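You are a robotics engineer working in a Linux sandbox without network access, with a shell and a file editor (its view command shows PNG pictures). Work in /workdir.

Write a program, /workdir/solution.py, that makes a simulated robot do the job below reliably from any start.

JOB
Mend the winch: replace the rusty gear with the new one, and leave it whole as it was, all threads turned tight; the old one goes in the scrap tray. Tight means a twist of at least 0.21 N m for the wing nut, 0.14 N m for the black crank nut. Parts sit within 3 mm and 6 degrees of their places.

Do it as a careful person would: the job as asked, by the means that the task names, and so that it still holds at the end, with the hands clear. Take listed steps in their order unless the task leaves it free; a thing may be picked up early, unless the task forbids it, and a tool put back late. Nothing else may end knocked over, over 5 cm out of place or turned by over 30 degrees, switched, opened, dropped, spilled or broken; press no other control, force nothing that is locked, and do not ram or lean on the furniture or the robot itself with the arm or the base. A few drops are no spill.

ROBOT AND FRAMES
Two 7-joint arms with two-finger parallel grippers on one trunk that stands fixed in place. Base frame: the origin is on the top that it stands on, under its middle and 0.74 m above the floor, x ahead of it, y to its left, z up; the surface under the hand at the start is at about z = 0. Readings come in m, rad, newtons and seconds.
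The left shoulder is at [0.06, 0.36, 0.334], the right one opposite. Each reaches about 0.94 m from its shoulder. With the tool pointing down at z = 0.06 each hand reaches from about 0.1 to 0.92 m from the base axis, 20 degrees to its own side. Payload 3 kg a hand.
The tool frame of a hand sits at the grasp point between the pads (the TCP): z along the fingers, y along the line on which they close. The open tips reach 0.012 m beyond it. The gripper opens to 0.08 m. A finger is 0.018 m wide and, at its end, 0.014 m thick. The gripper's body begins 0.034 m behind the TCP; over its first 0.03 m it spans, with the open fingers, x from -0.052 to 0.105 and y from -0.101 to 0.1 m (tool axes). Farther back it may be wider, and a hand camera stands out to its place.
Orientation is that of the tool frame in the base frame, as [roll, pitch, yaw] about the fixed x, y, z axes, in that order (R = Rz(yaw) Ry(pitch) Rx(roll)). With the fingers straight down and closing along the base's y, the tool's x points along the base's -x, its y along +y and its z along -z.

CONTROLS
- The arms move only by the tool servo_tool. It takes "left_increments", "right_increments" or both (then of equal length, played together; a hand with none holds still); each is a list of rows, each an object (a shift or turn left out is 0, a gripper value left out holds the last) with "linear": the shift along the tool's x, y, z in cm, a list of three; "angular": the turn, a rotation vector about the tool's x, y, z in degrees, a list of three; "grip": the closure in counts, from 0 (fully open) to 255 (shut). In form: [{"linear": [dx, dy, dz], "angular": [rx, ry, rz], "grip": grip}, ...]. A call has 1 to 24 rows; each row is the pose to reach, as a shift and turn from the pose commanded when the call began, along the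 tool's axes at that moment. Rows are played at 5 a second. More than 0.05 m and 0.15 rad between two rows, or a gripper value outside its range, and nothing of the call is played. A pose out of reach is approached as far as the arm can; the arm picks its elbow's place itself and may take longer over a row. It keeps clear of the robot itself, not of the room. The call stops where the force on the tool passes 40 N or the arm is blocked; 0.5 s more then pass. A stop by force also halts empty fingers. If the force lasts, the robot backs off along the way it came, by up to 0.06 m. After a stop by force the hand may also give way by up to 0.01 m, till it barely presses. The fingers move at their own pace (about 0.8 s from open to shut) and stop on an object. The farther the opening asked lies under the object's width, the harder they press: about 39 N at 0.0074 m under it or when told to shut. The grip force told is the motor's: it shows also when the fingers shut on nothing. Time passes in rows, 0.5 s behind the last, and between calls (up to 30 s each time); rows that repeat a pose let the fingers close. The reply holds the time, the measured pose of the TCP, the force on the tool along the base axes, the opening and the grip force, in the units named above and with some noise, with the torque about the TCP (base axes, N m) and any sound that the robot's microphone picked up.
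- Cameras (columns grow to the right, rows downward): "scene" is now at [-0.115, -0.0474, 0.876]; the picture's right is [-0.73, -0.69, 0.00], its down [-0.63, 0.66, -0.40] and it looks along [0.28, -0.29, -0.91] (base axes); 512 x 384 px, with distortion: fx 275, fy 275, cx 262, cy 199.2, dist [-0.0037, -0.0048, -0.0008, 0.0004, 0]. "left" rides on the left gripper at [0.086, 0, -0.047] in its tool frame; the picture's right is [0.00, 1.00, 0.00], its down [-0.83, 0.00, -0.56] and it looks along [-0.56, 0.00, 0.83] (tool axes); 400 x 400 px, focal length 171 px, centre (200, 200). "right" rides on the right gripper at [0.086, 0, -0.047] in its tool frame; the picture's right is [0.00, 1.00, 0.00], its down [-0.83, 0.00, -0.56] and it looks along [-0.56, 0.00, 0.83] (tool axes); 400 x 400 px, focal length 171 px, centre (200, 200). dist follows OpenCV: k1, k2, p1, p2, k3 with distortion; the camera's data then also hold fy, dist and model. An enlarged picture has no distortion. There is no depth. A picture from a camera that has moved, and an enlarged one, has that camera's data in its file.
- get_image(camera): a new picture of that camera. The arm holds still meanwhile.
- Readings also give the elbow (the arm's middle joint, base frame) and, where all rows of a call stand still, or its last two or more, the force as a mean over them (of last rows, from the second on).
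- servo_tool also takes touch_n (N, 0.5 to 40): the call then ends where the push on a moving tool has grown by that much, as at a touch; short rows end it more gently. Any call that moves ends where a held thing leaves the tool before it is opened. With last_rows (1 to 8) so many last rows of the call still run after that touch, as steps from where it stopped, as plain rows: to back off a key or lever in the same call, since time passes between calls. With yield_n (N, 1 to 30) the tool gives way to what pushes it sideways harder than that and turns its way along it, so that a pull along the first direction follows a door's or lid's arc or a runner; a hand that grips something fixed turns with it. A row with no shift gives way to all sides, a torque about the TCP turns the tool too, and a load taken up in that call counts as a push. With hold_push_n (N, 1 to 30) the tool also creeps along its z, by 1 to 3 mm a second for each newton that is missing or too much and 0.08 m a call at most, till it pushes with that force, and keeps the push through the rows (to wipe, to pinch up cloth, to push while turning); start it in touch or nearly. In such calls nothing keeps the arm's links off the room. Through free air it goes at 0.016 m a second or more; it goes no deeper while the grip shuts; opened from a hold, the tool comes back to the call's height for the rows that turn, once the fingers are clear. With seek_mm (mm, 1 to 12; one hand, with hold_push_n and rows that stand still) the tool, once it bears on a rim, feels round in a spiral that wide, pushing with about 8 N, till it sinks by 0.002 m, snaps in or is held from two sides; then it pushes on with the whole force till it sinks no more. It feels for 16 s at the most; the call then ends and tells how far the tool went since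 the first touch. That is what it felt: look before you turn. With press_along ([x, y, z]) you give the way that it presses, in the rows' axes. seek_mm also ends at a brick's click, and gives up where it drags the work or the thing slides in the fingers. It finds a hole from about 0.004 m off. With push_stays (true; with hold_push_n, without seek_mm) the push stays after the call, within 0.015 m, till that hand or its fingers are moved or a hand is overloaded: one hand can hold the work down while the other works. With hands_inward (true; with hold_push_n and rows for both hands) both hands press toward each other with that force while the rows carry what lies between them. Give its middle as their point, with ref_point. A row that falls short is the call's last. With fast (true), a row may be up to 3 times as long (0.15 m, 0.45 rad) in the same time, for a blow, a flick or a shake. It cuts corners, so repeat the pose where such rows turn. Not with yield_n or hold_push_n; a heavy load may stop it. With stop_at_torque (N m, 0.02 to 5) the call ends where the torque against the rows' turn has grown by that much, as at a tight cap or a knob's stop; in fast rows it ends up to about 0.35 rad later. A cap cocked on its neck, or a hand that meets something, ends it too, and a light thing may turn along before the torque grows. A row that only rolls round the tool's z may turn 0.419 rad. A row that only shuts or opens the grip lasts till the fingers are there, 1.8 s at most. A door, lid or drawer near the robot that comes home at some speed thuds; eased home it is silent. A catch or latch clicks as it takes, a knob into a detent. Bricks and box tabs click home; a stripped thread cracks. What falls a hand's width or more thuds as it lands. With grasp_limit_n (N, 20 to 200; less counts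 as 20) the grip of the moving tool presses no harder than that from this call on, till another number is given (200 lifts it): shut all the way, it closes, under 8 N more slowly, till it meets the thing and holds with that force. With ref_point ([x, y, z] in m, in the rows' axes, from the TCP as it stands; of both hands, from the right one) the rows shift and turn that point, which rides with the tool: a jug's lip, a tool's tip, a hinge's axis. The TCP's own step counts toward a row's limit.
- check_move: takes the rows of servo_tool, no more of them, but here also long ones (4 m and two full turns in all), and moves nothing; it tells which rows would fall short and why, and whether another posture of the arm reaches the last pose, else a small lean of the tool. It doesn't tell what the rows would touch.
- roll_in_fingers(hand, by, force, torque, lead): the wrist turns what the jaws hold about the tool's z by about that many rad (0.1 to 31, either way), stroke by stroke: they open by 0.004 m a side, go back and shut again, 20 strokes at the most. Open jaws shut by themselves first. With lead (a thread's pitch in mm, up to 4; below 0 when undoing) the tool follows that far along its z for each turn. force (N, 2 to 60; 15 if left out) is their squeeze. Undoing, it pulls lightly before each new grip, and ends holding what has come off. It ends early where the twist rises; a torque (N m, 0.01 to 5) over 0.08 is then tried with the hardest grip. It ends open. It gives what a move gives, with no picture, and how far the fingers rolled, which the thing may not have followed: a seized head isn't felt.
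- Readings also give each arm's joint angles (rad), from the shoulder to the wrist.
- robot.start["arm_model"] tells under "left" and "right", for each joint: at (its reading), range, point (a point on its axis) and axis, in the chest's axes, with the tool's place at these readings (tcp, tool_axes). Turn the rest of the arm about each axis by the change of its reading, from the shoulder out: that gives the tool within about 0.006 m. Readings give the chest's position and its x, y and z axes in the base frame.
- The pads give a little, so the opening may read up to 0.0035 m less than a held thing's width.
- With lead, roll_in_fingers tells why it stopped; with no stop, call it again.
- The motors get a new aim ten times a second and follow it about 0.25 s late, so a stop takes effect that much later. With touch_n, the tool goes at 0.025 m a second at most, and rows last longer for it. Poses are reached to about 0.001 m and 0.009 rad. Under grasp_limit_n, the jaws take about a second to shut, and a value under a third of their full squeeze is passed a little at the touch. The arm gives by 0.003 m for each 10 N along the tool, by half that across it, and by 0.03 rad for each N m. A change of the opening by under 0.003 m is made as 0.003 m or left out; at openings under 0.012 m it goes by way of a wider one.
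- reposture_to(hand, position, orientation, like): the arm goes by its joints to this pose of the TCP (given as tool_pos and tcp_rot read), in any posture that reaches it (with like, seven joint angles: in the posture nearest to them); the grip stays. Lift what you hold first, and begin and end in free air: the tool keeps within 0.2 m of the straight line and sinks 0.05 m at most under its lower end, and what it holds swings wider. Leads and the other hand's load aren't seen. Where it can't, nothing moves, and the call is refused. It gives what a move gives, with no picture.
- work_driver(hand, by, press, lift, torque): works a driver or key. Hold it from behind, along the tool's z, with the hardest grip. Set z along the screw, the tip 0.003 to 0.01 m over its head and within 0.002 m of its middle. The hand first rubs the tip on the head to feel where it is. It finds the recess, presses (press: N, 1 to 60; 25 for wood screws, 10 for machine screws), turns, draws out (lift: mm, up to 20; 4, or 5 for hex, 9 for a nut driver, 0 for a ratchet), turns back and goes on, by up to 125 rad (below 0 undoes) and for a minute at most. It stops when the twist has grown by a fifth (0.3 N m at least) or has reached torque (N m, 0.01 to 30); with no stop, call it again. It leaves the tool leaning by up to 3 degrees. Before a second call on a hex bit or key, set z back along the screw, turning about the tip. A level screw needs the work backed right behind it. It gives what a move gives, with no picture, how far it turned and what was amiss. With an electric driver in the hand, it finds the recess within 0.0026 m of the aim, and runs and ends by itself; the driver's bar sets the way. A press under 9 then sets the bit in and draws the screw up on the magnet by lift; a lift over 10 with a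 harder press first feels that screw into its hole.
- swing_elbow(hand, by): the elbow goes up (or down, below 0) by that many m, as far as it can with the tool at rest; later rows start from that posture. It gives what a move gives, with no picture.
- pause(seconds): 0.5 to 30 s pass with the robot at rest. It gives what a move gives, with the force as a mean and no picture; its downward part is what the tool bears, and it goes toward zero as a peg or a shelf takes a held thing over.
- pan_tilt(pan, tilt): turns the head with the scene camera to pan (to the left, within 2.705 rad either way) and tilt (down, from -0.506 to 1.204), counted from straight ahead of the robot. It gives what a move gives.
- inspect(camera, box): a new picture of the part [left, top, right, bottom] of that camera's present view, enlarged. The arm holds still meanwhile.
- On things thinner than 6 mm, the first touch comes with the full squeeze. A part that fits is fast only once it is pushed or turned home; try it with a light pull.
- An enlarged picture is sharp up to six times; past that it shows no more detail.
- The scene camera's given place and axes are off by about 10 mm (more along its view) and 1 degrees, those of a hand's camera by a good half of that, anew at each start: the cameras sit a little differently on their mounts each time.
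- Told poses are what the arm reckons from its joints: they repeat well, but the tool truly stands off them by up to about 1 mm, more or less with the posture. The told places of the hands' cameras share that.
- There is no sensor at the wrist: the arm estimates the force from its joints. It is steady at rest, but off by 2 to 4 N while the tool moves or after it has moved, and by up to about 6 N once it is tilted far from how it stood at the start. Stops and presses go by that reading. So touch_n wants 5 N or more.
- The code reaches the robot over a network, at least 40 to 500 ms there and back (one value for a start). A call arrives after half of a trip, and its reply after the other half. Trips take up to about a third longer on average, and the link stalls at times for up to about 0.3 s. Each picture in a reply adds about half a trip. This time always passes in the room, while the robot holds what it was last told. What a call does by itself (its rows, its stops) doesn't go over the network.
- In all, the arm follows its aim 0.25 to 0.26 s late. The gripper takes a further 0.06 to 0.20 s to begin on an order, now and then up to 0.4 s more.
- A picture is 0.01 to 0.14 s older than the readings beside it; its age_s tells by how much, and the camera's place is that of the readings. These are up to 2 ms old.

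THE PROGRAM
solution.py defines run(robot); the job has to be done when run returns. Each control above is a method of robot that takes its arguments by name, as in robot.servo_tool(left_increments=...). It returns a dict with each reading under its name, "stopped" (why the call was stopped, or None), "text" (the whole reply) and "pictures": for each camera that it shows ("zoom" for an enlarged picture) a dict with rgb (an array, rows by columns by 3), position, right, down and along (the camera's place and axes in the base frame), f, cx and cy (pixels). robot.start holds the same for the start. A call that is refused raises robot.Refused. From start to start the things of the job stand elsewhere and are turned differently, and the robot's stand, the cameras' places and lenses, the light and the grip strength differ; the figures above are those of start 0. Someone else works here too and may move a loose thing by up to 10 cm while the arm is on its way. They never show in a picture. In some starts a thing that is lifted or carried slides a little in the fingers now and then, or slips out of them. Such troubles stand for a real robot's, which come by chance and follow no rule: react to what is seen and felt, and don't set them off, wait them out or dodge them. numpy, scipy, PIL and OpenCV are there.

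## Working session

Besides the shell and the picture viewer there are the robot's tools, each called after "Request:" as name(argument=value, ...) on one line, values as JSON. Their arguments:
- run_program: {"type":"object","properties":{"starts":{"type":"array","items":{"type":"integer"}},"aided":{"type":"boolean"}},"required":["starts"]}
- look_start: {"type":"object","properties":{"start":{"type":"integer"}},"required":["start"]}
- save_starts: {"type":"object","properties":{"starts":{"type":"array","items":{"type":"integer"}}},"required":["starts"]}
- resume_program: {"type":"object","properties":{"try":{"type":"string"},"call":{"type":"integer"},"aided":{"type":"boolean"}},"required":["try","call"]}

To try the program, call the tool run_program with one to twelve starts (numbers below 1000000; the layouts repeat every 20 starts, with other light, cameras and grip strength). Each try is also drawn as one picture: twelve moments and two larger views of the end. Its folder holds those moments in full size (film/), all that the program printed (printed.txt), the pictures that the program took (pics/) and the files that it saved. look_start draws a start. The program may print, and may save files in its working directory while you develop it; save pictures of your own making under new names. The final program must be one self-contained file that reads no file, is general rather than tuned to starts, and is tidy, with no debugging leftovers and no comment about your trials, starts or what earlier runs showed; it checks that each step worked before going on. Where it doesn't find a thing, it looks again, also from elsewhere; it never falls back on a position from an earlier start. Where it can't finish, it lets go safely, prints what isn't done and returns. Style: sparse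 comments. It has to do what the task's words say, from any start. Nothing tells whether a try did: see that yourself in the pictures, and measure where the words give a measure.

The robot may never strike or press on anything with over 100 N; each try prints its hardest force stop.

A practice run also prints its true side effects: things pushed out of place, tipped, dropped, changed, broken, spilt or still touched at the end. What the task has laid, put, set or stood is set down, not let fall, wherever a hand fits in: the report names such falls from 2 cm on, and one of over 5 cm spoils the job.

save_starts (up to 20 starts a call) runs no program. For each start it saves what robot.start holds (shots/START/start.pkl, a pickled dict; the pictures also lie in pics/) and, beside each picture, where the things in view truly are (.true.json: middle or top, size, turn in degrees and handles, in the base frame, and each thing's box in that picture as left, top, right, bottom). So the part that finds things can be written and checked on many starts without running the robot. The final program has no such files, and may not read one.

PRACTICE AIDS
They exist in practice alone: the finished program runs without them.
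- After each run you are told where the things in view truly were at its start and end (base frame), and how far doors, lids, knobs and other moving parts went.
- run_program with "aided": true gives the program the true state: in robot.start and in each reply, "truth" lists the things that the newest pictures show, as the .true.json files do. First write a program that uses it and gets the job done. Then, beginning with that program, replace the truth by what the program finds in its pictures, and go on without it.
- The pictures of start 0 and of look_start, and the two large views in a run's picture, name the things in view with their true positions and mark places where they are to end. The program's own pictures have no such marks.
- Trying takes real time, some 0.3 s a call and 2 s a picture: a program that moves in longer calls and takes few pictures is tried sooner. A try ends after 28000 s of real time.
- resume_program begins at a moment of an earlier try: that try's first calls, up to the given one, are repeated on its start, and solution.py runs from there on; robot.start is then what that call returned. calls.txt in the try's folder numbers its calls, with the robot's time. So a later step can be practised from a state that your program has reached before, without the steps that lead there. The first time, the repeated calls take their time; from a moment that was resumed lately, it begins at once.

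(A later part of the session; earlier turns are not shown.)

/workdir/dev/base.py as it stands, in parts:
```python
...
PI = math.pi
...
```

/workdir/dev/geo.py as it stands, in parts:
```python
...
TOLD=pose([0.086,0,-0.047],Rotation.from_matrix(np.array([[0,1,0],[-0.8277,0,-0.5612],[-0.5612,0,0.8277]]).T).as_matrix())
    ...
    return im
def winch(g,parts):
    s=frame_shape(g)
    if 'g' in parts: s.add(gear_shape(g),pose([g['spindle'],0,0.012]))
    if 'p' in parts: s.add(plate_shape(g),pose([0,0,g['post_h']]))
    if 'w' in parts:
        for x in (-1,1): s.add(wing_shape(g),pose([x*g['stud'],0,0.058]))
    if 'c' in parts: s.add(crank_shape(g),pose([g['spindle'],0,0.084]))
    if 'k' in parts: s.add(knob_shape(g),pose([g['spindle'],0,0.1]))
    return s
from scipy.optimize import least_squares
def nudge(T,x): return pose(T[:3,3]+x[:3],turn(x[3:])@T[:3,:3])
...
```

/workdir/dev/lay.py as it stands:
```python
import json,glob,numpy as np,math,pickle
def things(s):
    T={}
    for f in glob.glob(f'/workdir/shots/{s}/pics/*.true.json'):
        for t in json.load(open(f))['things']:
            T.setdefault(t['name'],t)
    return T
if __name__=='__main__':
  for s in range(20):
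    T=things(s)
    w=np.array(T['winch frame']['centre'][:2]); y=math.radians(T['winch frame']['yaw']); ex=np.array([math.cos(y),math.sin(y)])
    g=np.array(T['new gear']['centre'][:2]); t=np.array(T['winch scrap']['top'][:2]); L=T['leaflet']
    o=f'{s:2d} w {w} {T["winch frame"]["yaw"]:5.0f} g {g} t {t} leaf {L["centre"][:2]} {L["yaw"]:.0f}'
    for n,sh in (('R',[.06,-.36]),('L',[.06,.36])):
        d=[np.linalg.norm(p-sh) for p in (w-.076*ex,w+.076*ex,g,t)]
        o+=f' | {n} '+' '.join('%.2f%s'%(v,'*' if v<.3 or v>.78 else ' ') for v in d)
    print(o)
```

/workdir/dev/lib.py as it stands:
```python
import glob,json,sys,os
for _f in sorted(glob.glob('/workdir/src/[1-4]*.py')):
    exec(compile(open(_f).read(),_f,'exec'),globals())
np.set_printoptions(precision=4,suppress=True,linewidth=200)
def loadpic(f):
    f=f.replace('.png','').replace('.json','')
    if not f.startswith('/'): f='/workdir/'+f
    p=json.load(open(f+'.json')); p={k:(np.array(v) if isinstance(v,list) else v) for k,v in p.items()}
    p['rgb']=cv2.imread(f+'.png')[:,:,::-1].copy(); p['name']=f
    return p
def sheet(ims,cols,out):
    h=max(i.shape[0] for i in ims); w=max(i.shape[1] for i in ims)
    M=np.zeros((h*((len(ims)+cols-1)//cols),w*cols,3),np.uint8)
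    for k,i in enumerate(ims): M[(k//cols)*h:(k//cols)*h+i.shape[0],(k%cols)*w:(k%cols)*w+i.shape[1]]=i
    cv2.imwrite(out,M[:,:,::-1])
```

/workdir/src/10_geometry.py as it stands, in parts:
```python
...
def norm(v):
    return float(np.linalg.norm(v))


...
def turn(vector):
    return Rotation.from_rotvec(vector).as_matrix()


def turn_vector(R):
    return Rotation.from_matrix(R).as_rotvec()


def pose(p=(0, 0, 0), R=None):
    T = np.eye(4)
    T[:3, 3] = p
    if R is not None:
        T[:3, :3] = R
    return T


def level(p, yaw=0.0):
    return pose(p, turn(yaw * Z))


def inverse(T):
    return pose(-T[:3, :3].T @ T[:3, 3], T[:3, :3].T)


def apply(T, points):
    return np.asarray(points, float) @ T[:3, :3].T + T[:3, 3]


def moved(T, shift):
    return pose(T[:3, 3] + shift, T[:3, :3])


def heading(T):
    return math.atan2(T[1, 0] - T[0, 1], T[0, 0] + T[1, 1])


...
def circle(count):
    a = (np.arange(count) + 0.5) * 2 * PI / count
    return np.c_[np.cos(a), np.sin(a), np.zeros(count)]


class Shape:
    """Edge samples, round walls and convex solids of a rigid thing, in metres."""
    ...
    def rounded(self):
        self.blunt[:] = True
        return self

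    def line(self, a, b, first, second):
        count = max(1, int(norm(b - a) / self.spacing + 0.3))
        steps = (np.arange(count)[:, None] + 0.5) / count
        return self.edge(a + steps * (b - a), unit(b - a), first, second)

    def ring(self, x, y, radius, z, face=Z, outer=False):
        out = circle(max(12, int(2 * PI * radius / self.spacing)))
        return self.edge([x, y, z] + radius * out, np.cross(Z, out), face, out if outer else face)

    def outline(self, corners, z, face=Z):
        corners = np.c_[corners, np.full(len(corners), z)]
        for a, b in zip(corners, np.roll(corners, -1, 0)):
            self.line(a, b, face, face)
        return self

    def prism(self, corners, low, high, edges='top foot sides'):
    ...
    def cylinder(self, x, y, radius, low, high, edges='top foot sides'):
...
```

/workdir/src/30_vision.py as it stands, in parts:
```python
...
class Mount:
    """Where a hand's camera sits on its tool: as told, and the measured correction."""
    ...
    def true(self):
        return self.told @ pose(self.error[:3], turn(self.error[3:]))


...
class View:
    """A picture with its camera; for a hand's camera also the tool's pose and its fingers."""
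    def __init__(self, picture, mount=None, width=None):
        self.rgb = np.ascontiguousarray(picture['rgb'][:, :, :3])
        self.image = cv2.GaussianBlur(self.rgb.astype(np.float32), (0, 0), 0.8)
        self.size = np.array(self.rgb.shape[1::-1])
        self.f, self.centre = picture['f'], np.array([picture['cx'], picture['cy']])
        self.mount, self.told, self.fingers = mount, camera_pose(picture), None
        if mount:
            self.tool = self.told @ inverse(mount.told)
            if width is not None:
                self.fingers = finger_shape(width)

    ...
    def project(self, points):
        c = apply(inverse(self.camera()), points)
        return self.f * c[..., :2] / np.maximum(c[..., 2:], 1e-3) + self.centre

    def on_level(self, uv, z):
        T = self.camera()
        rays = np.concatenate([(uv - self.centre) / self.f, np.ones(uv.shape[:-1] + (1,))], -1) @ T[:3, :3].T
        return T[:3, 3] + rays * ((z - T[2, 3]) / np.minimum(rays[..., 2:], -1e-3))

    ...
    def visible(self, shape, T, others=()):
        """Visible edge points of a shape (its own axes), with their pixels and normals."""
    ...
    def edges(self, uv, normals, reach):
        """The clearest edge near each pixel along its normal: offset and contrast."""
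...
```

View /tmp/m1.png

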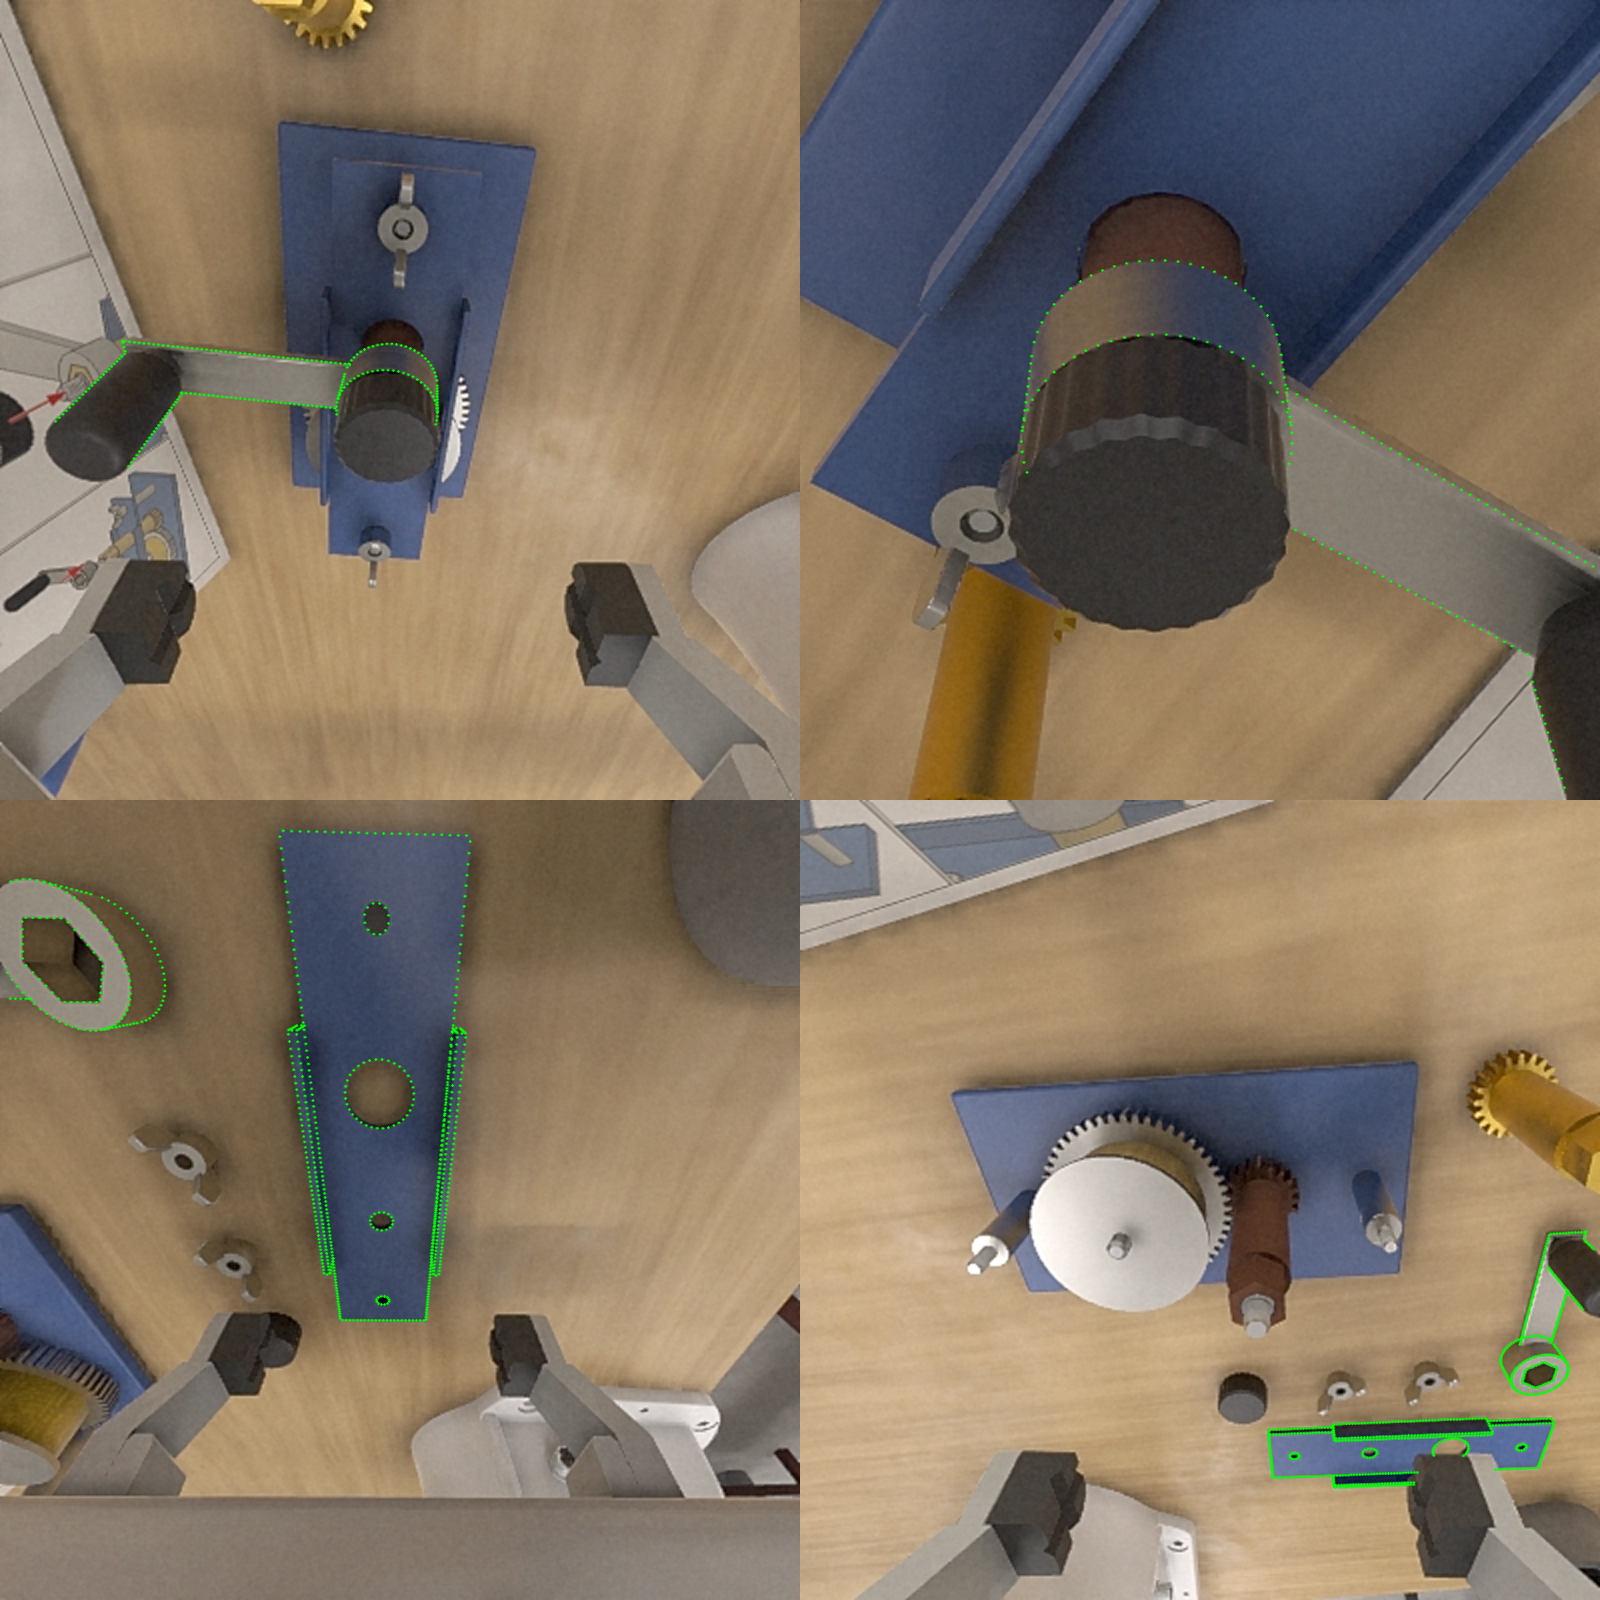

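View /tmp/m2.png

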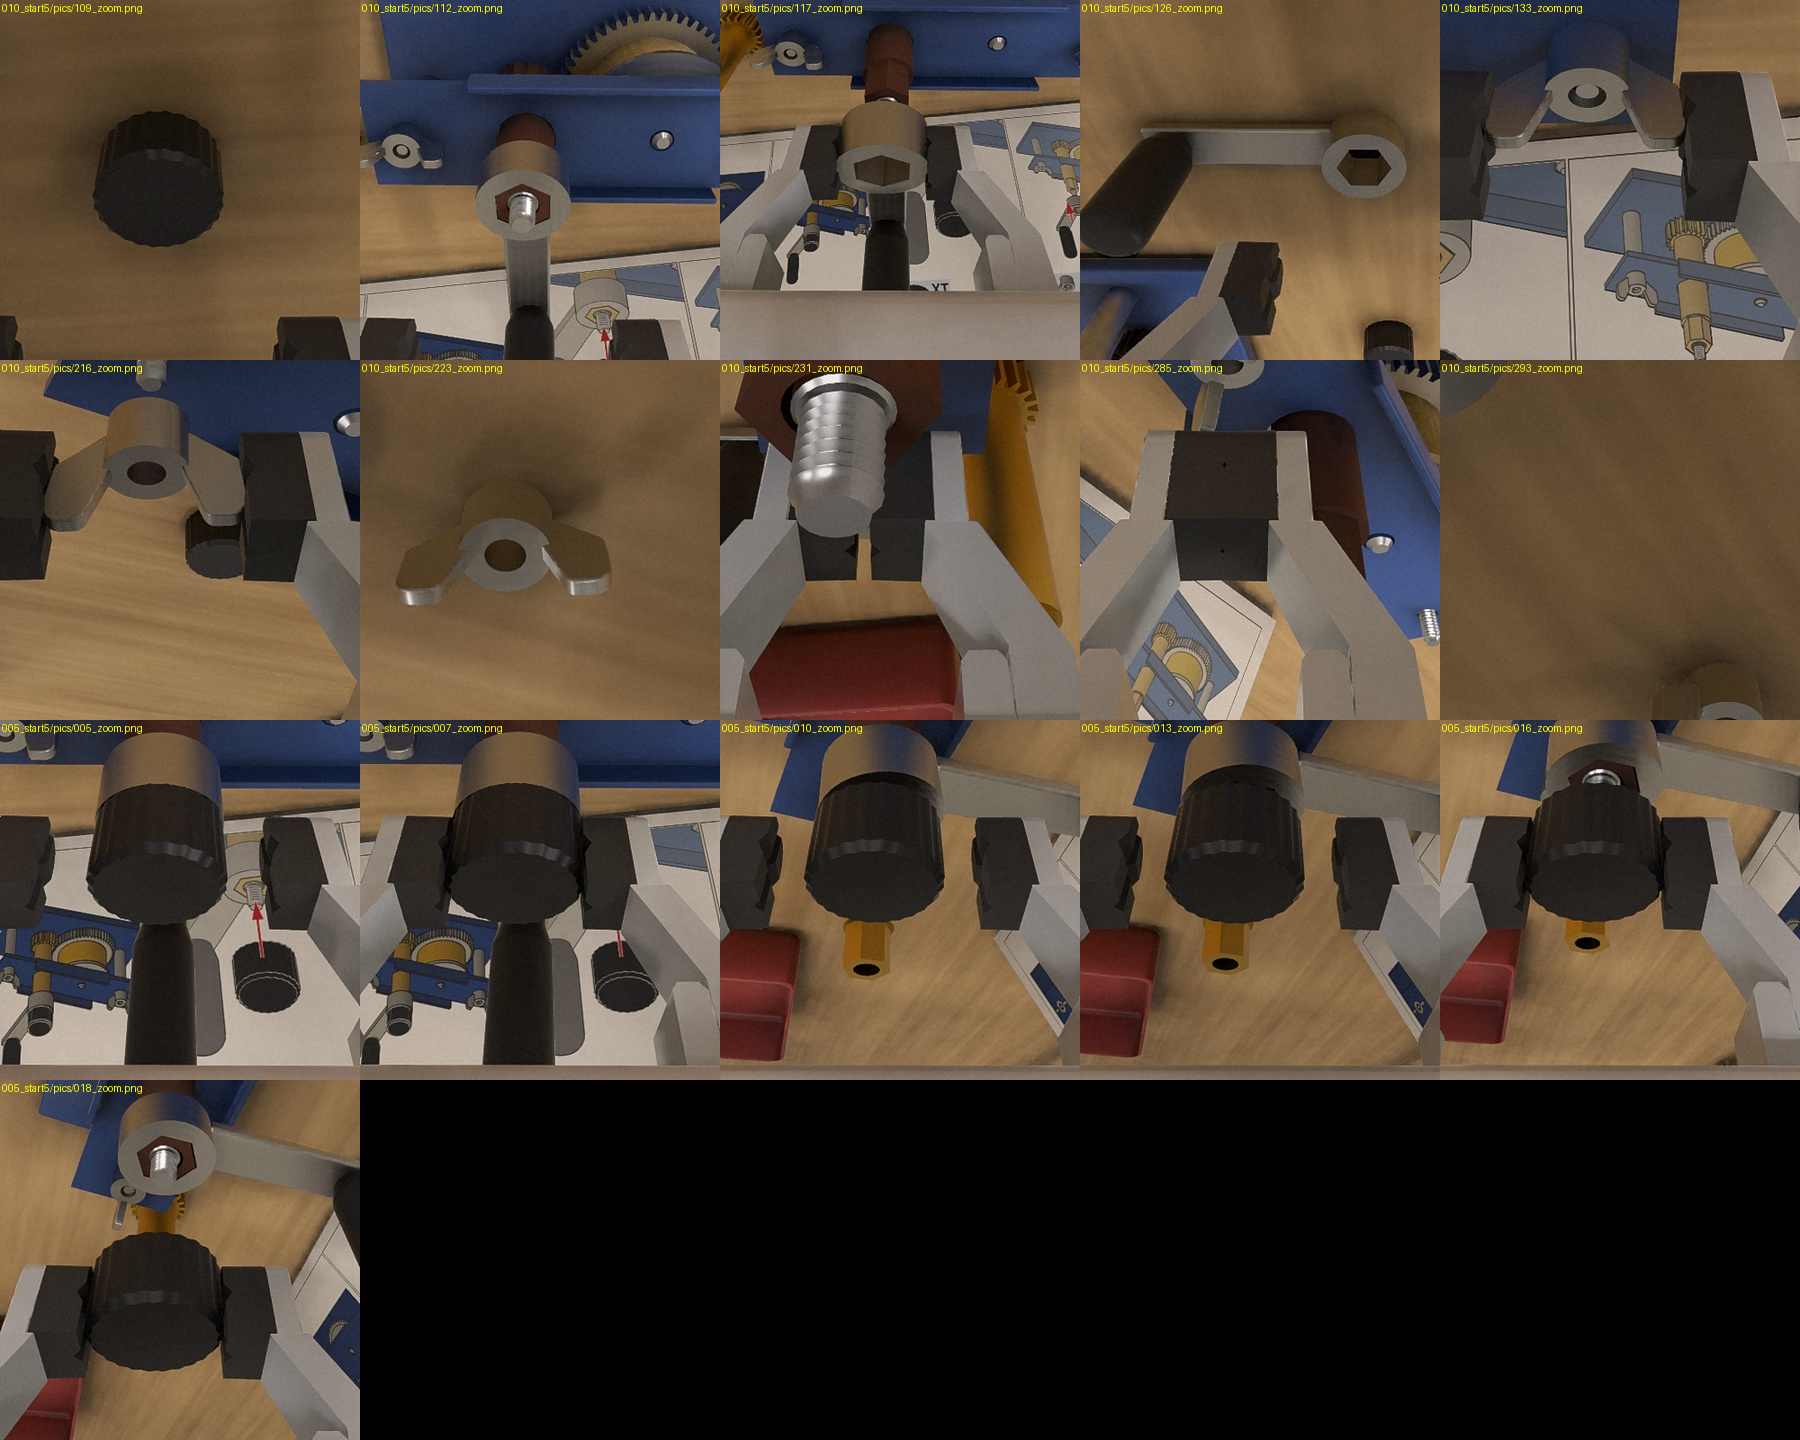

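```bash
cd /workdir; cp src/20_shapes.py dev/shapes_param.py; cat > src/20_shapes.py <<'EOF'


# The winch's axes: x from the drum to the spindle, y toward the crank's handle, z up.
STUD, SPINDLE, DRUM = 0.076, 0.029, -0.025
UPRIGHT = pose(R=np.array([X, Z, -Y]).T)
SIDEWAYS = pose(R=np.array([Y, Z, X]).T)


def hexagon(flat):
    return circle(6)[:, :2] * flat / math.cos(PI / 6)


def frame_shape():
    s = Shape(0.003).box(-0.0952, 0.0952, -0.0501, 0.0501, 0.0068, 0.0092).rounded()
    s.spacing = 0.002
    for x in (-STUD, STUD):
        s.cylinder(x, 0, 0.007, 0.009, 0.054, 'top sides').cylinder(x, 0, 0.0029, 0.054, 0.066, 'sides')
    s.cylinder(DRUM, 0, 0.041, 0.012, 0.024, '').cylinder(DRUM, 0, 0.034, 0.024, 0.0521, 'top')
    s.cylinder(SPINDLE, 0, 0.009, 0.009, 0.012, 'top').cylinder(SPINDLE, 0, 0.0044, 0.012, 0.1, 'sides')
    return s.cylinder(SPINDLE, 0, 0.004, 0.1, 0.109, 'sides')


def plate_shape():
    s = Shape().box(-0.092, 0.092, -0.023, 0.023, 0, 0.004)
    s.box(-0.0498, 0.0498, 0.0234, 0.0258, 0, 0.0116).box(-0.0498, 0.0498, -0.0258, -0.0234, 0, 0.0116)
    for x, radius in ((-STUD, 0.0033), (STUD, 0.0033), (DRUM, 0.0049), (SPINDLE, 0.0117)):
        s.ring(x, 0, radius, 0.004).ring(x, 0, radius, 0, -Z)
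    return s


def gear_shape():
    s = Shape(0.0015).cylinder(0, 0, 0.0135, 0, 0.012, '').cylinder(0, 0, 0.011, 0.012, 0.0715)
    s.prism(hexagon(0.0085), 0.0715, 0.087, 'top sides')
    return s.ring(0, 0, 0.005, 0.087).ring(0, 0, 0.005, 0, -Z)


def knob_shape():
    s = Shape(0.0015).cylinder(0, 0, 0.0148, 0, 0.0148, 'foot sides')
    return s.ring(0, 0, 0.0133, 0.016).ring(0, 0, 0.004, 0, -Z)


def crank_shape():
    s = Shape(0.0015).box(-0.0089, 0.0089, 0.012, 0.085, 0.003, 0.004, 'top foot').rounded()
    s.cylinder(0, 0, 0.0155, 0, 0.016).outline(hexagon(0.0087), 0.016).outline(hexagon(0.0087), 0, -Z)
    return s.cylinder(0, 0.075, 0.0102, 0.01, 0.046, 'sides')


def wing_shape():
    s = Shape(0.001).cylinder(0, 0, 0.0075, 0, 0.01).ring(0, 0, 0.0033, 0.01).ring(0, 0, 0.0033, 0, -Z)
    profile = np.array([[7.5, 3.3], [16, 9.3], [16.5, 17], [14.8, 18.7], [10.3, 18.8], [6.2, 10]]) / 1000
    blade = Shape(0.001).prism(profile, -0.0016, 0.0016, 'top foot')
    return s.add(blade, UPRIGHT).add(blade, level(0 * Z, PI) @ UPRIGHT)


def tray_shape():
    s = Shape(0.004).outline(np.array([[-0.075, -0.06], [0.075, -0.06], [0.075, 0.06], [-0.075, 0.06]]), 0.035)
    return s.box(-0.075, 0.075, -0.06, 0.06, 0, 0.034, '')


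def finger_shape(width):
    """The clear edges of both fingers in the tool's axes; lengths in mm from the pad's face."""
    lines = (((9, 1, 10.1), (9, 13, 10.1)), ((9, 9.5, -4), (9, 9.5, 9)), ((9, 14.35, -4), (9, 14.35, 9)),
             ((-9, 1, -4.75), (-9, 7, -4.75)), ((-9, 0.25, -4.5), (-9, 0.25, 1)), ((-8, 8, -5.5), (8, 8, -5.5)),
             ((9, 15.9, -5.5), (9, 23.6, -17.5)), ((-9, 8, -5.5), (-9, 15.7, -17.5)))
    blocks = (((0.3, -4.7), (14.3, -4.7), (14.3, 10), (0.3, 10)), ((26.5, -34), (34, -34), (15.8, -5.5), (8.1, -5.5)))
    s = Shape(0.001)
    for side in (-1, 1):
        for ends in lines:
            a, b = (np.array(ends) / 1000 + width / 2 * Y) * [1, side, 1]
            s.line(a, b, X, X)
        for corners in blocks:
            corners = (np.array(corners) / 1000 + [width / 2, 0]) * [side, 1]
            s.add(Shape().prism(corners[::side], -0.009, 0.009, ''), SIDEWAYS)
    return s.box(-0.052, 0.052, -0.1, 0.1, -0.036, -0.034, '')
EOF
cat >> src/30_vision.py <<'EOF'

    def ridges(self, radius):
        """Edge strength for eight directions of the normal, spread by radius pixels."""
        radius = max(1, round(radius))
        if radius not in self.maps:
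            gx, gy = (cv2.Sobel(self.image, cv2.CV_32F, k, 1 - k) / 4 for k in (1, 0))
            light = self.image.mean(2) + 30
            slopes = [np.linalg.norm(math.cos(k * PI / 8) * gx + math.sin(k * PI / 8) * gy, axis=2) / light for k in range(8)]
            disc = cv2.getStructuringElement(cv2.MORPH_ELLIPSE, (2 * radius - 1,) * 2)
            strengths = [np.sqrt(((slopes[k] - 1.5 * slopes[k - 4] - 0.03) / 0.2).clip(0, 1)) for k in range(8)]
            maps = np.stack([cv2.GaussianBlur(cv2.dilate(s, disc), (0, 0), 0.3 + radius / 2) for s in strengths])
            maps[:, [0, -1]] = maps[:, :, [0, -1]] = 0
            self.maps[radius] = maps
        return self.maps[radius]

    def scale(self, point):
        """Pixels a metre at that point."""
        return self.f / max(0.03, apply(inverse(self.camera()), point)[2])

    def cover(self, shape, T):
        """Mask of the pixels that the shape fills."""
        mask = np.zeros(self.rgb.shape[:2], np.uint8)
        for _, hull in shape.solids:
            corners = self.project(apply(T, hull)).clip(-5000, 5000)
            cv2.fillConvexPoly(mask, cv2.convexHull(corners.astype(np.int32)), 1)
        return mask > 0


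def grid(span, step, axes=(X, Y)):
    ticks = np.arange(-round(span / step), round(span / step) + 1) * step
    return np.stack(np.meshgrid(*[ticks] * len(axes)), -1).reshape(-1, len(axes)) @ np.array(axes)


def search(views, shape, poses, shifts, step, others=()):
    """Each pose at its best shift, as (score, pose), the best first."""
    ranked = []
    for T in poses:
        total, count = np.zeros(len(shifts)), 1e-9
        for view in views:
            points, _, normals = view.visible(shape, T, others)
            if len(points) < 10:
                continue
            few = np.linspace(0, len(points) - 1, min(len(points), 200)).astype(int)
            bins = np.round(np.arctan2(normals[few, 1], normals[few, 0]) * 8 / PI).astype(int) % 8
            back = inverse(view.camera())
            c = (apply(back @ T, points[few]) + (shifts @ back[:3, :3].T)[:, None]).astype(np.float32)
            u, v = ((view.f * c[..., k] / c[..., 2] + view.centre[k]).clip(0, view.size[k] - 1).astype(int) for k in (0, 1))
            total += view.ridges(0.7 * step * view.scale(T[:3, 3]))[bins, v, u].sum(1)
            count += len(few)
        best = total.argmax()
        ranked.append((total[best] / count, moved(T, shifts[best])))
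    return sorted(ranked, key=lambda entry: -entry[0])


def edge_rows(view, shape, T, reach, others):
    """Pixel misfits of the edges, their weights, and their slopes by the pose and by the mount."""
    points, uv, normals = view.visible(shape, T, others)
    if not len(points):
        return np.zeros(0), np.zeros(0), np.zeros((0, 6)), np.zeros((0, 6))
    slack = max(1.0, view.scale(T[:3, 3]) * 0.00025)
    offset, contrast = view.edges(uv, normals, reach * slack)
    camera, arms = view.camera(), points @ T[:3, :3].T
    c = apply(inverse(camera), arms + T[:3, 3])
    pull = view.f / c[:, 2:] * np.c_[normals, -(normals * c[:, :2]).sum(1) / c[:, 2]] / slack
    outer = pull @ camera[:3, :3].T
    trust = ((contrast - 0.03) / 0.1).clip(0, 1)
    return offset / slack, trust, np.c_[outer, np.cross(arms, outer)], -np.c_[pull, np.cross(c, pull)]


def support(views, shape, T, others=()):
    """The share of the shape's edges that the pictures show where they should be."""
    rows = [edge_rows(view, shape, T, 1.5, others) for view in views]
    hits = np.concatenate([trust * np.exp(-(miss / 1.2) ** 2) for miss, trust, _, _ in rows])
    return hits.sum() / max(len(hits), 30)


def fit(views, shape, T, spread, others=(), prior=None, axes=np.eye(3), mount=None, reaches=(5, 3, 2, 1.5, 1.5)):
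    """Refines a pose on the edges; spread is its play about prior (shifts and turns along axes).
    With mount, that is corrected too, with the fingers as a second witness."""
    prior = T if prior is None else prior
    frame = np.kron(np.eye(2), axes)
    stiffness = np.zeros((12, 12))
    stiffness[:6, :6] = frame @ np.diag(np.array(spread, float) ** -2) @ frame.T
    stiffness[6:, 6:] = np.diag(np.repeat([0.01, 0.015], 3) ** -2 if mount else np.full(6, 1e18))
    for reach in reaches:
        rows = [edge_rows(view, shape, T, reach, others) for view in views] if shape else []
        for view in views if mount else ():
            miss, trust, by_pose, by_mount = edge_rows(view, view.fingers, view.tool, reach, ())
            rows.append((miss, trust, 0 * by_pose, by_mount))
        miss, trust, by_pose, by_mount = (np.concatenate(column) for column in zip(*rows))
        slopes = np.c_[by_pose, by_mount]
        off = np.r_[T[:3, 3] - prior[:3, 3], turn_vector(T[:3, :3] @ prior[:3, :3].T), mount.error if mount else np.zeros(6)]
        step = np.zeros(12)
        for _ in range(6):
            weighted = slopes.T * (trust / (1 + ((miss - slopes @ step) / (0.35 * reach)) ** 2) ** 2 / 2)
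            step = np.linalg.solve(weighted @ slopes + stiffness, weighted @ miss - stiffness @ off)
        T = pose(T[:3, 3] + step[:3], turn(step[3:6]) @ T[:3, :3])
        if mount:
            mount.error = mount.error + step[6:]
    return T


def turned(T, angles, axis=Z):
    return [pose(T[:3, 3], turn(a * axis) @ T[:3, :3]) for a in angles]


def match(views, shape, poses, shifts, step, spread, others=(), axes=np.eye(3), tries=3):
    """The best supported pose near any of the poses, and its support."""
    fits = [fit(views, shape, T, spread, others, axes=axes) for _, T in search(views, shape, poses, shifts, step, others)[:tries]]
    return max(((T, support(views, shape, T, others)) for T in fits), key=lambda entry: entry[1])


def sight_fingers(view):
    """Corrects the mount by the fingers alone."""
    mount, axes = view.mount, view.camera()[:3, :3]
    for span, step in ((0.009, 0.0015), (0.002, 0.0005)):
        shifts = grid(span, step, axes.T * [[1.5], [1.5], [3]])
        found = search([view], view.fingers, [view.tool], shifts, 1.5 * step)[0][1]
        mount.error[:3] -= axes.T @ (found[:3, 3] - view.tool[:3, 3])
    fit([view], None, np.eye(4), np.ones(6), mount=mount)
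    return support([view], view.fingers, view.tool)
EOF
sed -i 's/        self.mount, self.told, self.fingers = mount, camera_pose(picture), None/        self.mount, self.told, self.fingers, self.maps = mount, camera_pose(picture), None, {}/' src/30_vision.py
python3 - <<'EOF'
p='/workdir/dev/geo.py'; s=open(p).read()
a=s.index('def winch('); b=s.index('from scipy.optimize')
s=s[:a]+'''def winch(parts):
    s=frame_shape()
    if 'g' in parts: s.add(gear_shape(),pose([SPINDLE,0,0.012]))
    if 'p' in parts: s.add(plate_shape(),pose([0,0,0.054]))
    if 'w' in parts:
        for x in (-1,1): s.add(wing_shape(),pose([x*STUD,0,0.058]))
    if 'c' in parts: s.add(crank_shape(),pose([SPINDLE,0,0.084],turn([-0.04,0,0])))
    if 'k' in parts: s.add(knob_shape(),pose([SPINDLE,0,0.1]))
    return s
'''+s[b:]
open(p,'w').write(s)
EOF
cat > /tmp/t1.py <<'EOF'
import sys,time; sys.path.insert(0,'/workdir/dev')
from geo import *
m=Mount(TOLD)
L=lambda r,n,w=None: View(loadpic(f'runs/{r}_start5/pics/{n}_zoom'),m,w)
for n in '011 016 020 025'.split():
    m.error[:]=0; v=L('004',n,0.08); t=time.time(); s=sight_fingers(v); print(n,s.round(2),m.error*1000,round(time.time()-t,2))
    S=winch('gpwck'); W=level([0.35,0.185,0],math.radians(-90)); t=time.time()
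    T,q=match([v],S,turned(W,np.radians(np.arange(-180,180,5))),grid(0.03,0.003),0.003,[.01,.01,.002,.005,.005,.2])
    T=fit([v],S,T,[.01,.01,.01,.002,.002,.2],prior=level(T[:3,3]*[1,1,0],heading(T)),mount=m,reaches=(3,2,1.5,1.5))
    print('   ',T[:3,3]*1000,np.degrees(heading(T)).round(2),q.round(2),support([v],S,T).round(2),m.error*1000,round(time.time()-t,2))
E=[]
for s in range(20):
  for a in ('left','right'):
    m=Mount(TOLD); v=View(loadpic(f'shots/{s}/pics/000_{a}'),m,0.08); q=sight_fingers(v); E.append(m.error*1000); print(s,a,q.round(2),(m.error*1000).round(1),end=' | ' if a=='left' else '\n')
print(np.mean(E,0),np.std(E,0))
EOF
time python3 /tmp/t1.py
```

```text
011 0.95 [  5.116   -1.8622 -11.0797   3.1867   3.5211  -6.6204] 0.08
    [337.7483 196.1041  -0.4234] -95.01 0.82 0.82 [  5.3324  -1.6462 -11.1697   5.4161   1.9263  -6.0539] 1.28
016 0.89 [  5.3449  -1.8017 -10.9562   3.3227   1.1945  -7.3302] 0.08
    [337.6207 195.9516  -0.1186] -94.85 0.76 0.75 [  4.8721  -1.189  -11.2931   9.8896   4.6147  -8.6702] 1.32
020 0.97 [  5.3328  -1.6962 -11.0115   4.07     1.5859  -6.8203] 0.07
    [337.2703 196.0582   0.01  ] -94.65 0.82 0.82 [  4.0392  -1.3396 -11.2943   8.1106  11.1336 -10.1165] 1.27
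025 0.86 [  5.2203  -1.9109 -10.9059   1.408    2.4728  -7.4703] 0.06
    [337.4184 195.9903  -0.1767] -94.73 0.81 0.82 [  4.4714  -1.4946 -11.163    5.9467   8.0183  -9.5495] 1.25
0 left 0.79 [-2.2  2.1  0.6  2.4 -1.2 -1.9] | 0 right 0.8 [-2.  -5.4 -3.4 -0.3 -1.4 -3.9]
1 left 0.78 [ 6.5  2.4 -0.7 -1.1  4.7 -3.8] | 1 right 0.79 [ 0.9 -0.9  2.3 -0.3  5.1  4.7]
2 left 0.83 [ 1.5 -2.   4.7  3.6 -1.1 -3.1] | 2 right 0.92 [ 2.5  2.6 -3.1  3.7  1.5 -2.9]
3 left 0.77 [-2.6 -2.4 -7.2 -1.8 -4.5 -3.7] | 3 right 0.84 [-1.4  0.3 -2.8 -0.8 -0.7 -8.5]
4 left 0.89 [ 3.7  2.3  0.2  2.  -3.2 -8.4] | 4 right 0.63 [ 7.9 -2.2 11.5  5.3 -3.7 -5.3]
5 left 0.8 [-3.3 -6.   2.2  2.2  0.7  6.6] | 5 right 0.93 [  5.4  -1.8 -11.1   3.6   1.1  -6.4]
6 left 0.76 [  3.9  -0.4 -13.2   0.   -2.3  -8.3] | 6 right 0.85 [ 2.2 -2.  10.5 -3.7  3.1  2.1]
7 left 0.94 [-3.9 -0.5 -3.3  5.1 -2.7  2.6] | 7 right 0.81 [ -3.7  -3.4 -11.4  -1.1  -1.   -5.8]
8 left 0.85 [-4.4 -2.9  9.7 -6.1 -2.  -5. ] | 8 right 0.86 [ -4.8  -0.4 -12.5   0.6  -1.7  -0.1]
9 left 0.86 [ 5.6 -3.7  2.8  5.3 -0.7 -4.9] | 9 right 0.95 [-2.3  6.9 -7.8 -1.2  0.3 -0.8]
10 left 0.78 [-3.9  2.9  4.5 -1.6 -2.7 -2.3] | 10 right 0.78 [ 0.6 -7.5  5.3  6.9  3.7  2.2]
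11 left 0.94 [ 3.8  0.8 -4.9  3.7 -3.2 -7.4] | 11 right 0.93 [ -0.6   2.7 -12.2  -0.3   0.4   2.3]
12 left 0.82 [ 5.1 -0.7  4.6  5.   2.3  0.4] | 12 right 0.95 [-3.   5.5 -1.1 -0.4  0.5  8.4]
13 left 0.84 [-2.3  5.  -0.2  3.9 -0.7 -1. ] | 13 right 0.78 [  3.2   0.3 -11.6   0.3   0.5  -2.2]
14 left 0.77 [ 1.8 -5.7 -1.9  0.5  4.  -0.4] | 14 right 0.79 [-4.1  4.   2.7  0.1  3.6  6.5]
15 left 0.74 [ 4.6 -2.  -0.1  3.  -3.4 -8.5] | 15 right 0.89 [-2.7  6.2 -5.5 -1.2 -2.2 -2.7]
16 left 0.71 [ 2.7  0.3  4.1  4.4  0.3 -1.2] | 16 right 0.85 [ 0.8 -3.9  1.1  1.9  2.4  1.5]
17 left 0.77 [-2.6  0.5 12.1  3.1 -1.2 -3.8] | 17 right 0.77 [-5.9  3.8  7.5  1.1 -3.2 -0.5]
18 left 0.93 [-4.1  2.4 -6.5  2.1 -1.9 -5.2] | 18 right 0.96 [ 1.4 -4.4 -8.6  1.6  0.7  0.6]
19 left 0.88 [ 5.5  1.2 -6.6  4.   3.   1.9] | 19 right 0.94 [ 0.5  4.8 -6.5  0.4 -0.3 -1. ]
[ 0.26   -0.0294 -1.3972  1.3944 -0.1803 -1.7257] [3.6726 3.502  6.8446 2.694  2.4703 4.1965]
real	0m9.108s
user	0m9.146s
sys	0m0.088s
```

```bash
cd /workdir; cat > /tmp/t4.py <<'EOF'
import sys; sys.path.insert(0,'/workdir/dev')
from geo import *
from lay import things
def chroma(rgb):
    l=np.log(cv2.GaussianBlur(rgb.astype(np.float32),(0,0),0.7)+8)
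    return l[...,0]-l[...,1],l[...,2]-l[...,1],l.mean(2)
for s in range(20):
  T=things(s)
  for cam in ('scene','right','left'):
    v=View(loadpic(f'shots/{s}/pics/000_{cam}'))
    u,b,l=chroma(v.rgb)
    yy,xx=np.mgrid[:v.size[1],:v.size[0]]
    P=v.on_level(np.stack([xx,yy],-1)+.5,0)
    tab=(P[...,0]>0.1)&(P[...,0]<0.6)&(abs(P[...,1])<0.6)
    w=tab&(u-b>0.4)&(u-b<1.3)
    if w.sum()<500: continue
    u0,b0,l0=[np.median(a[w]) for a in (u,b,l)]
    o=f'{s:2d} {cam:5s} wood {u0:.2f} {b0:.2f} {l0:.1f} du {np.percentile(u[w]-u0,[2,98]).round(2)} db {np.percentile(b[w]-b0,[2,98]).round(2)}'
    vis={t['name']:t for t in json.load(open(f'/workdir/shots/{s}/pics/000_{cam}.true.json'))['things'] if 'box' in t}
    for n,key in (('winch frame',b-u),('new gear',-b),('scrap tray',u)):
        if n in vis:
            x0,y0,x1,y1=vis[n]['box']; sl=np.s_[y0:y1+1,x0:x1+1]; k=key[sl]
            m=k>=np.percentile(k,80)
            o+=f' | {n[:5]} '+' '.join('%.2f'%(np.median(a[sl][m])-a0) for a,a0 in ((u,u0),(b,b0),(l,l0)))
    if '|' in o: print(o)
EOF
python3 /tmp/t4.py
```

```text
 0 scene wood 0.20 -0.40 4.7 du [-0.03  0.41] db [-0.04  0.22] | winch -0.41 0.76 -0.67 | new g 0.19 -0.82 -0.76 | scrap 0.61 0.23 -0.89
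 0 right wood 0.24 -0.38 4.5 du [-0.05  0.52] db [-0.07  0.32] | winch -0.45 0.76 -0.62 | new g 0.16 -0.74 -0.44 | scrap 0.53 0.23 -0.79
 0 left  wood 0.23 -0.39 4.7 du [-0.03  0.02] db [-0.04  0.09] | winch -0.30 0.61 -0.16 | new g 0.23 -1.16 -1.12
 1 scene wood 0.24 -0.39 4.7 du [-0.03  0.02] db [-0.04  0.09] | winch -0.42 0.75 -0.62 | new g 0.20 -0.94 -0.67 | scrap 0.68 0.21 -0.97
 1 right wood 0.20 -0.33 4.8 du [-0.04  0.49] db [-0.08  0.25] | winch -0.34 0.65 -0.54 | new g 0.04 -0.56 -0.31 | scrap 0.76 0.15 -1.11
 1 left  wood 0.23 -0.38 4.7 du [-0.03  0.03] db [-0.05  0.06] | winch -0.35 0.67 -0.82 | new g 0.20 -0.56 -1.17
 2 scene wood 0.18 -0.36 4.7 du [-0.02  0.02] db [-0.03  0.04] | winch -0.43 0.76 -0.64 | new g 0.17 -0.78 -0.64 | scrap 0.57 0.16 -0.85
 2 right wood 0.21 -0.30 4.6 du [-0.03  0.41] db [-0.06  0.31] | winch -0.39 0.69 -0.46 | new g 0.22 -1.22 -0.88 | scrap 0.41 0.27 -0.39
 2 left  wood 0.23 -0.36 4.7 du [-0.03  0.03] db [-0.05  0.08] | new g 0.08 -0.63 -0.32
 3 scene wood 0.24 -0.44 4.6 du [-0.04  0.43] db [-0.03  0.29] | winch -0.41 0.75 -0.44 | new g 0.17 -0.72 -0.47 | scrap 0.52 0.28 -0.81
 3 right wood 0.25 -0.44 4.5 du [-0.05  0.04] db [-0.06  0.13] | winch -0.40 0.74 -0.50 | new g 0.17 -0.79 -0.62 | scrap 0.73 0.04 -1.10
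 3 left  wood 0.23 -0.41 4.8 du [-0.03  0.02] db [-0.05  0.06] | winch -0.44 0.75 -0.60
 4 scene wood 0.20 -0.39 4.6 du [-0.03  0.48] db [-0.04  0.28] | winch -0.43 0.76 -0.39 | new g 0.16 -0.72 -0.55 | scrap 0.56 0.23 -0.88
 4 right wood 0.22 -0.39 4.6 du [-0.04  0.45] db [-0.05  0.13] | winch -0.38 0.71 -0.45 | new g 0.15 -0.78 -0.58 | scrap 0.64 0.05 -0.93
 4 left  wood 0.19 -0.36 4.7 du [-0.04  0.03] db [-0.06  0.07] | winch -0.39 0.69 -0.72
 5 scene wood 0.21 -0.37 4.6 du [-0.03  0.48] db [-0.04  0.29] | winch -0.45 0.79 -0.39 | new g 0.16 -0.72 -0.59
 5 left  wood 0.20 -0.33 4.8 du [-0.03  0.03] db [-0.06  0.06] | winch -0.43 0.74 -0.47
 6 scene wood 0.21 -0.40 4.6 du [-0.03  0.28] db [-0.03  0.14] | winch -0.40 0.74 -0.61 | new g 0.17 -0.78 -0.70 | scrap 0.58 0.22 -0.86
 6 right wood 0.17 -0.35 4.5 du [-0.03  0.78] db [-0.06  0.31] | new g 0.22 -1.25 -0.77 | scrap 0.65 0.22 -0.89
 6 left  wood 0.23 -0.40 4.7 du [-0.03  0.03] db [-0.06  0.09] | winch -0.31 0.63 -0.16 | new g 0.22 -1.16 -0.81
 7 scene wood 0.25 -0.40 4.7 du [-0.04  0.5 ] db [-0.04  0.27] | winch -0.44 0.78 -0.42 | new g 0.16 -0.67 -0.67 | scrap 0.58 0.22 -0.90
 8 scene wood 0.12 -0.33 4.8 du [-0.02  0.03] db [-0.04  0.04] | winch -0.42 0.75 -0.47 | new g 0.14 -0.67 -0.69 | scrap 0.68 0.19 -0.92
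 8 right wood 0.16 -0.32 4.8 du [-0.03  0.46] db [-0.07  0.25] | winch -0.43 0.73 -0.61 | new g 0.22 -1.15 -0.77 | scrap 0.75 0.16 -0.81
 9 scene wood 0.20 -0.34 4.7 du [-0.02  0.42] db [-0.03  0.31] | winch -0.45 0.78 -0.41 | new g 0.13 -0.62 -0.23
10 scene wood 0.23 -0.37 4.7 du [-0.03  0.43] db [-0.04  0.29] | winch -0.43 0.76 -0.45 | new g 0.18 -0.84 -0.77
10 right wood 0.16 -0.37 4.5 du [-0.03  0.02] db [-0.06  0.06] | winch -0.45 0.77 -0.42 | new g 0.10 -0.70 -0.54
10 left  wood 0.20 -0.36 4.7 du [-0.03  0.02] db [-0.05  0.06] | winch -0.41 0.71 -0.81
11 scene wood 0.18 -0.36 4.8 du [-0.03  0.39] db [-0.03  0.32] | winch -0.41 0.76 -0.46 | new g 0.18 -0.69 -0.60
12 scene wood 0.18 -0.39 4.7 du [-0.03  0.46] db [-0.04  0.28] | winch -0.41 0.75 -0.43 | new g 0.18 -0.78 -0.77 | scrap 0.56 0.24 -0.76
12 right wood 0.25 -0.42 4.8 du [-0.04  0.44] db [-0.05  0.3 ] | winch -0.43 0.75 -0.42 | new g 0.20 -0.92 -0.75 | scrap 0.72 0.19 -0.92
12 left  wood 0.18 -0.39 4.8 du [-0.03  0.03] db [-0.05  0.07] | new g 0.24 -1.29 -0.96
13 scene wood 0.21 -0.37 4.7 du [-0.03  0.48] db [-0.04  0.29] | winch -0.40 0.74 -0.33 | new g 0.16 -0.69 -0.59 | scrap 0.54 0.26 -0.75
13 right wood 0.23 -0.37 4.8 du [-0.05  0.03] db [-0.05  0.1 ] | new g 0.16 -0.48 -0.76
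14 scene wood 0.22 -0.35 4.5 du [-0.03  0.46] db [-0.04  0.29] | winch -0.45 0.78 -0.40 | new g 0.15 -0.66 -0.39
14 left  wood 0.21 -0.33 4.7 du [-0.03  0.02] db [-0.05  0.07] | winch -0.38 0.69 -0.46
15 scene wood 0.14 -0.31 4.7 du [-0.02  0.1 ] db [-0.03  0.05] | winch -0.40 0.74 -0.41 | new g 0.18 -0.79 -0.61 | scrap 0.58 0.27 -0.83
15 right wood 0.17 -0.30 4.7 du [-0.02  0.35] db [-0.05  0.32] | winch -0.25 0.55 -0.94 | new g 0.22 -1.13 -0.68 | scrap 0.31 0.31 -0.14
15 left  wood 0.17 -0.31 4.7 du [-0.02  0.03] db [-0.06  0.06] | new g 0.21 -0.99 -0.74
16 scene wood 0.23 -0.46 4.6 du [-0.04  0.27] db [-0.04  0.26] | winch -0.43 0.77 -0.41 | new g 0.14 -0.71 -0.59
16 right wood 0.20 -0.40 4.7 du [-0.03  0.02] db [-0.05  0.07] | winch -0.39 0.71 -0.67
16 left  wood 0.21 -0.41 4.7 du [-0.03  0.02] db [-0.05  0.07] | winch -0.38 0.70 -0.41
17 scene wood 0.23 -0.37 4.7 du [-0.03  0.38] db [-0.04  0.32] | winch -0.46 0.79 -0.41 | new g 0.19 -0.85 -0.67
17 right wood 0.20 -0.34 4.8 du [-0.03  0.03] db [-0.05  0.08] | winch -0.37 0.69 -0.50 | new g 0.10 -0.68 -0.39
17 left  wood 0.17 -0.32 4.8 du [-0.03  0.02] db [-0.05  0.06] | winch -0.39 0.72 -0.42 | new g 0.23 -1.22 -0.93
18 scene wood 0.14 -0.34 4.7 du [-0.02  0.02] db [-0.04  0.04] | winch -0.40 0.73 -0.43
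19 scene wood 0.18 -0.35 4.7 du [-0.02  0.12] db [-0.03  0.09] | winch -0.41 0.75 -0.42 | new g 0.17 -0.80 -0.61 | scrap 0.49 0.26 -0.78
19 right wood 0.18 -0.31 4.5 du [-0.03  0.75] db [-0.07  0.3 ] | new g 0.23 -1.25 -0.81 | scrap 0.62 0.21 -0.93
```

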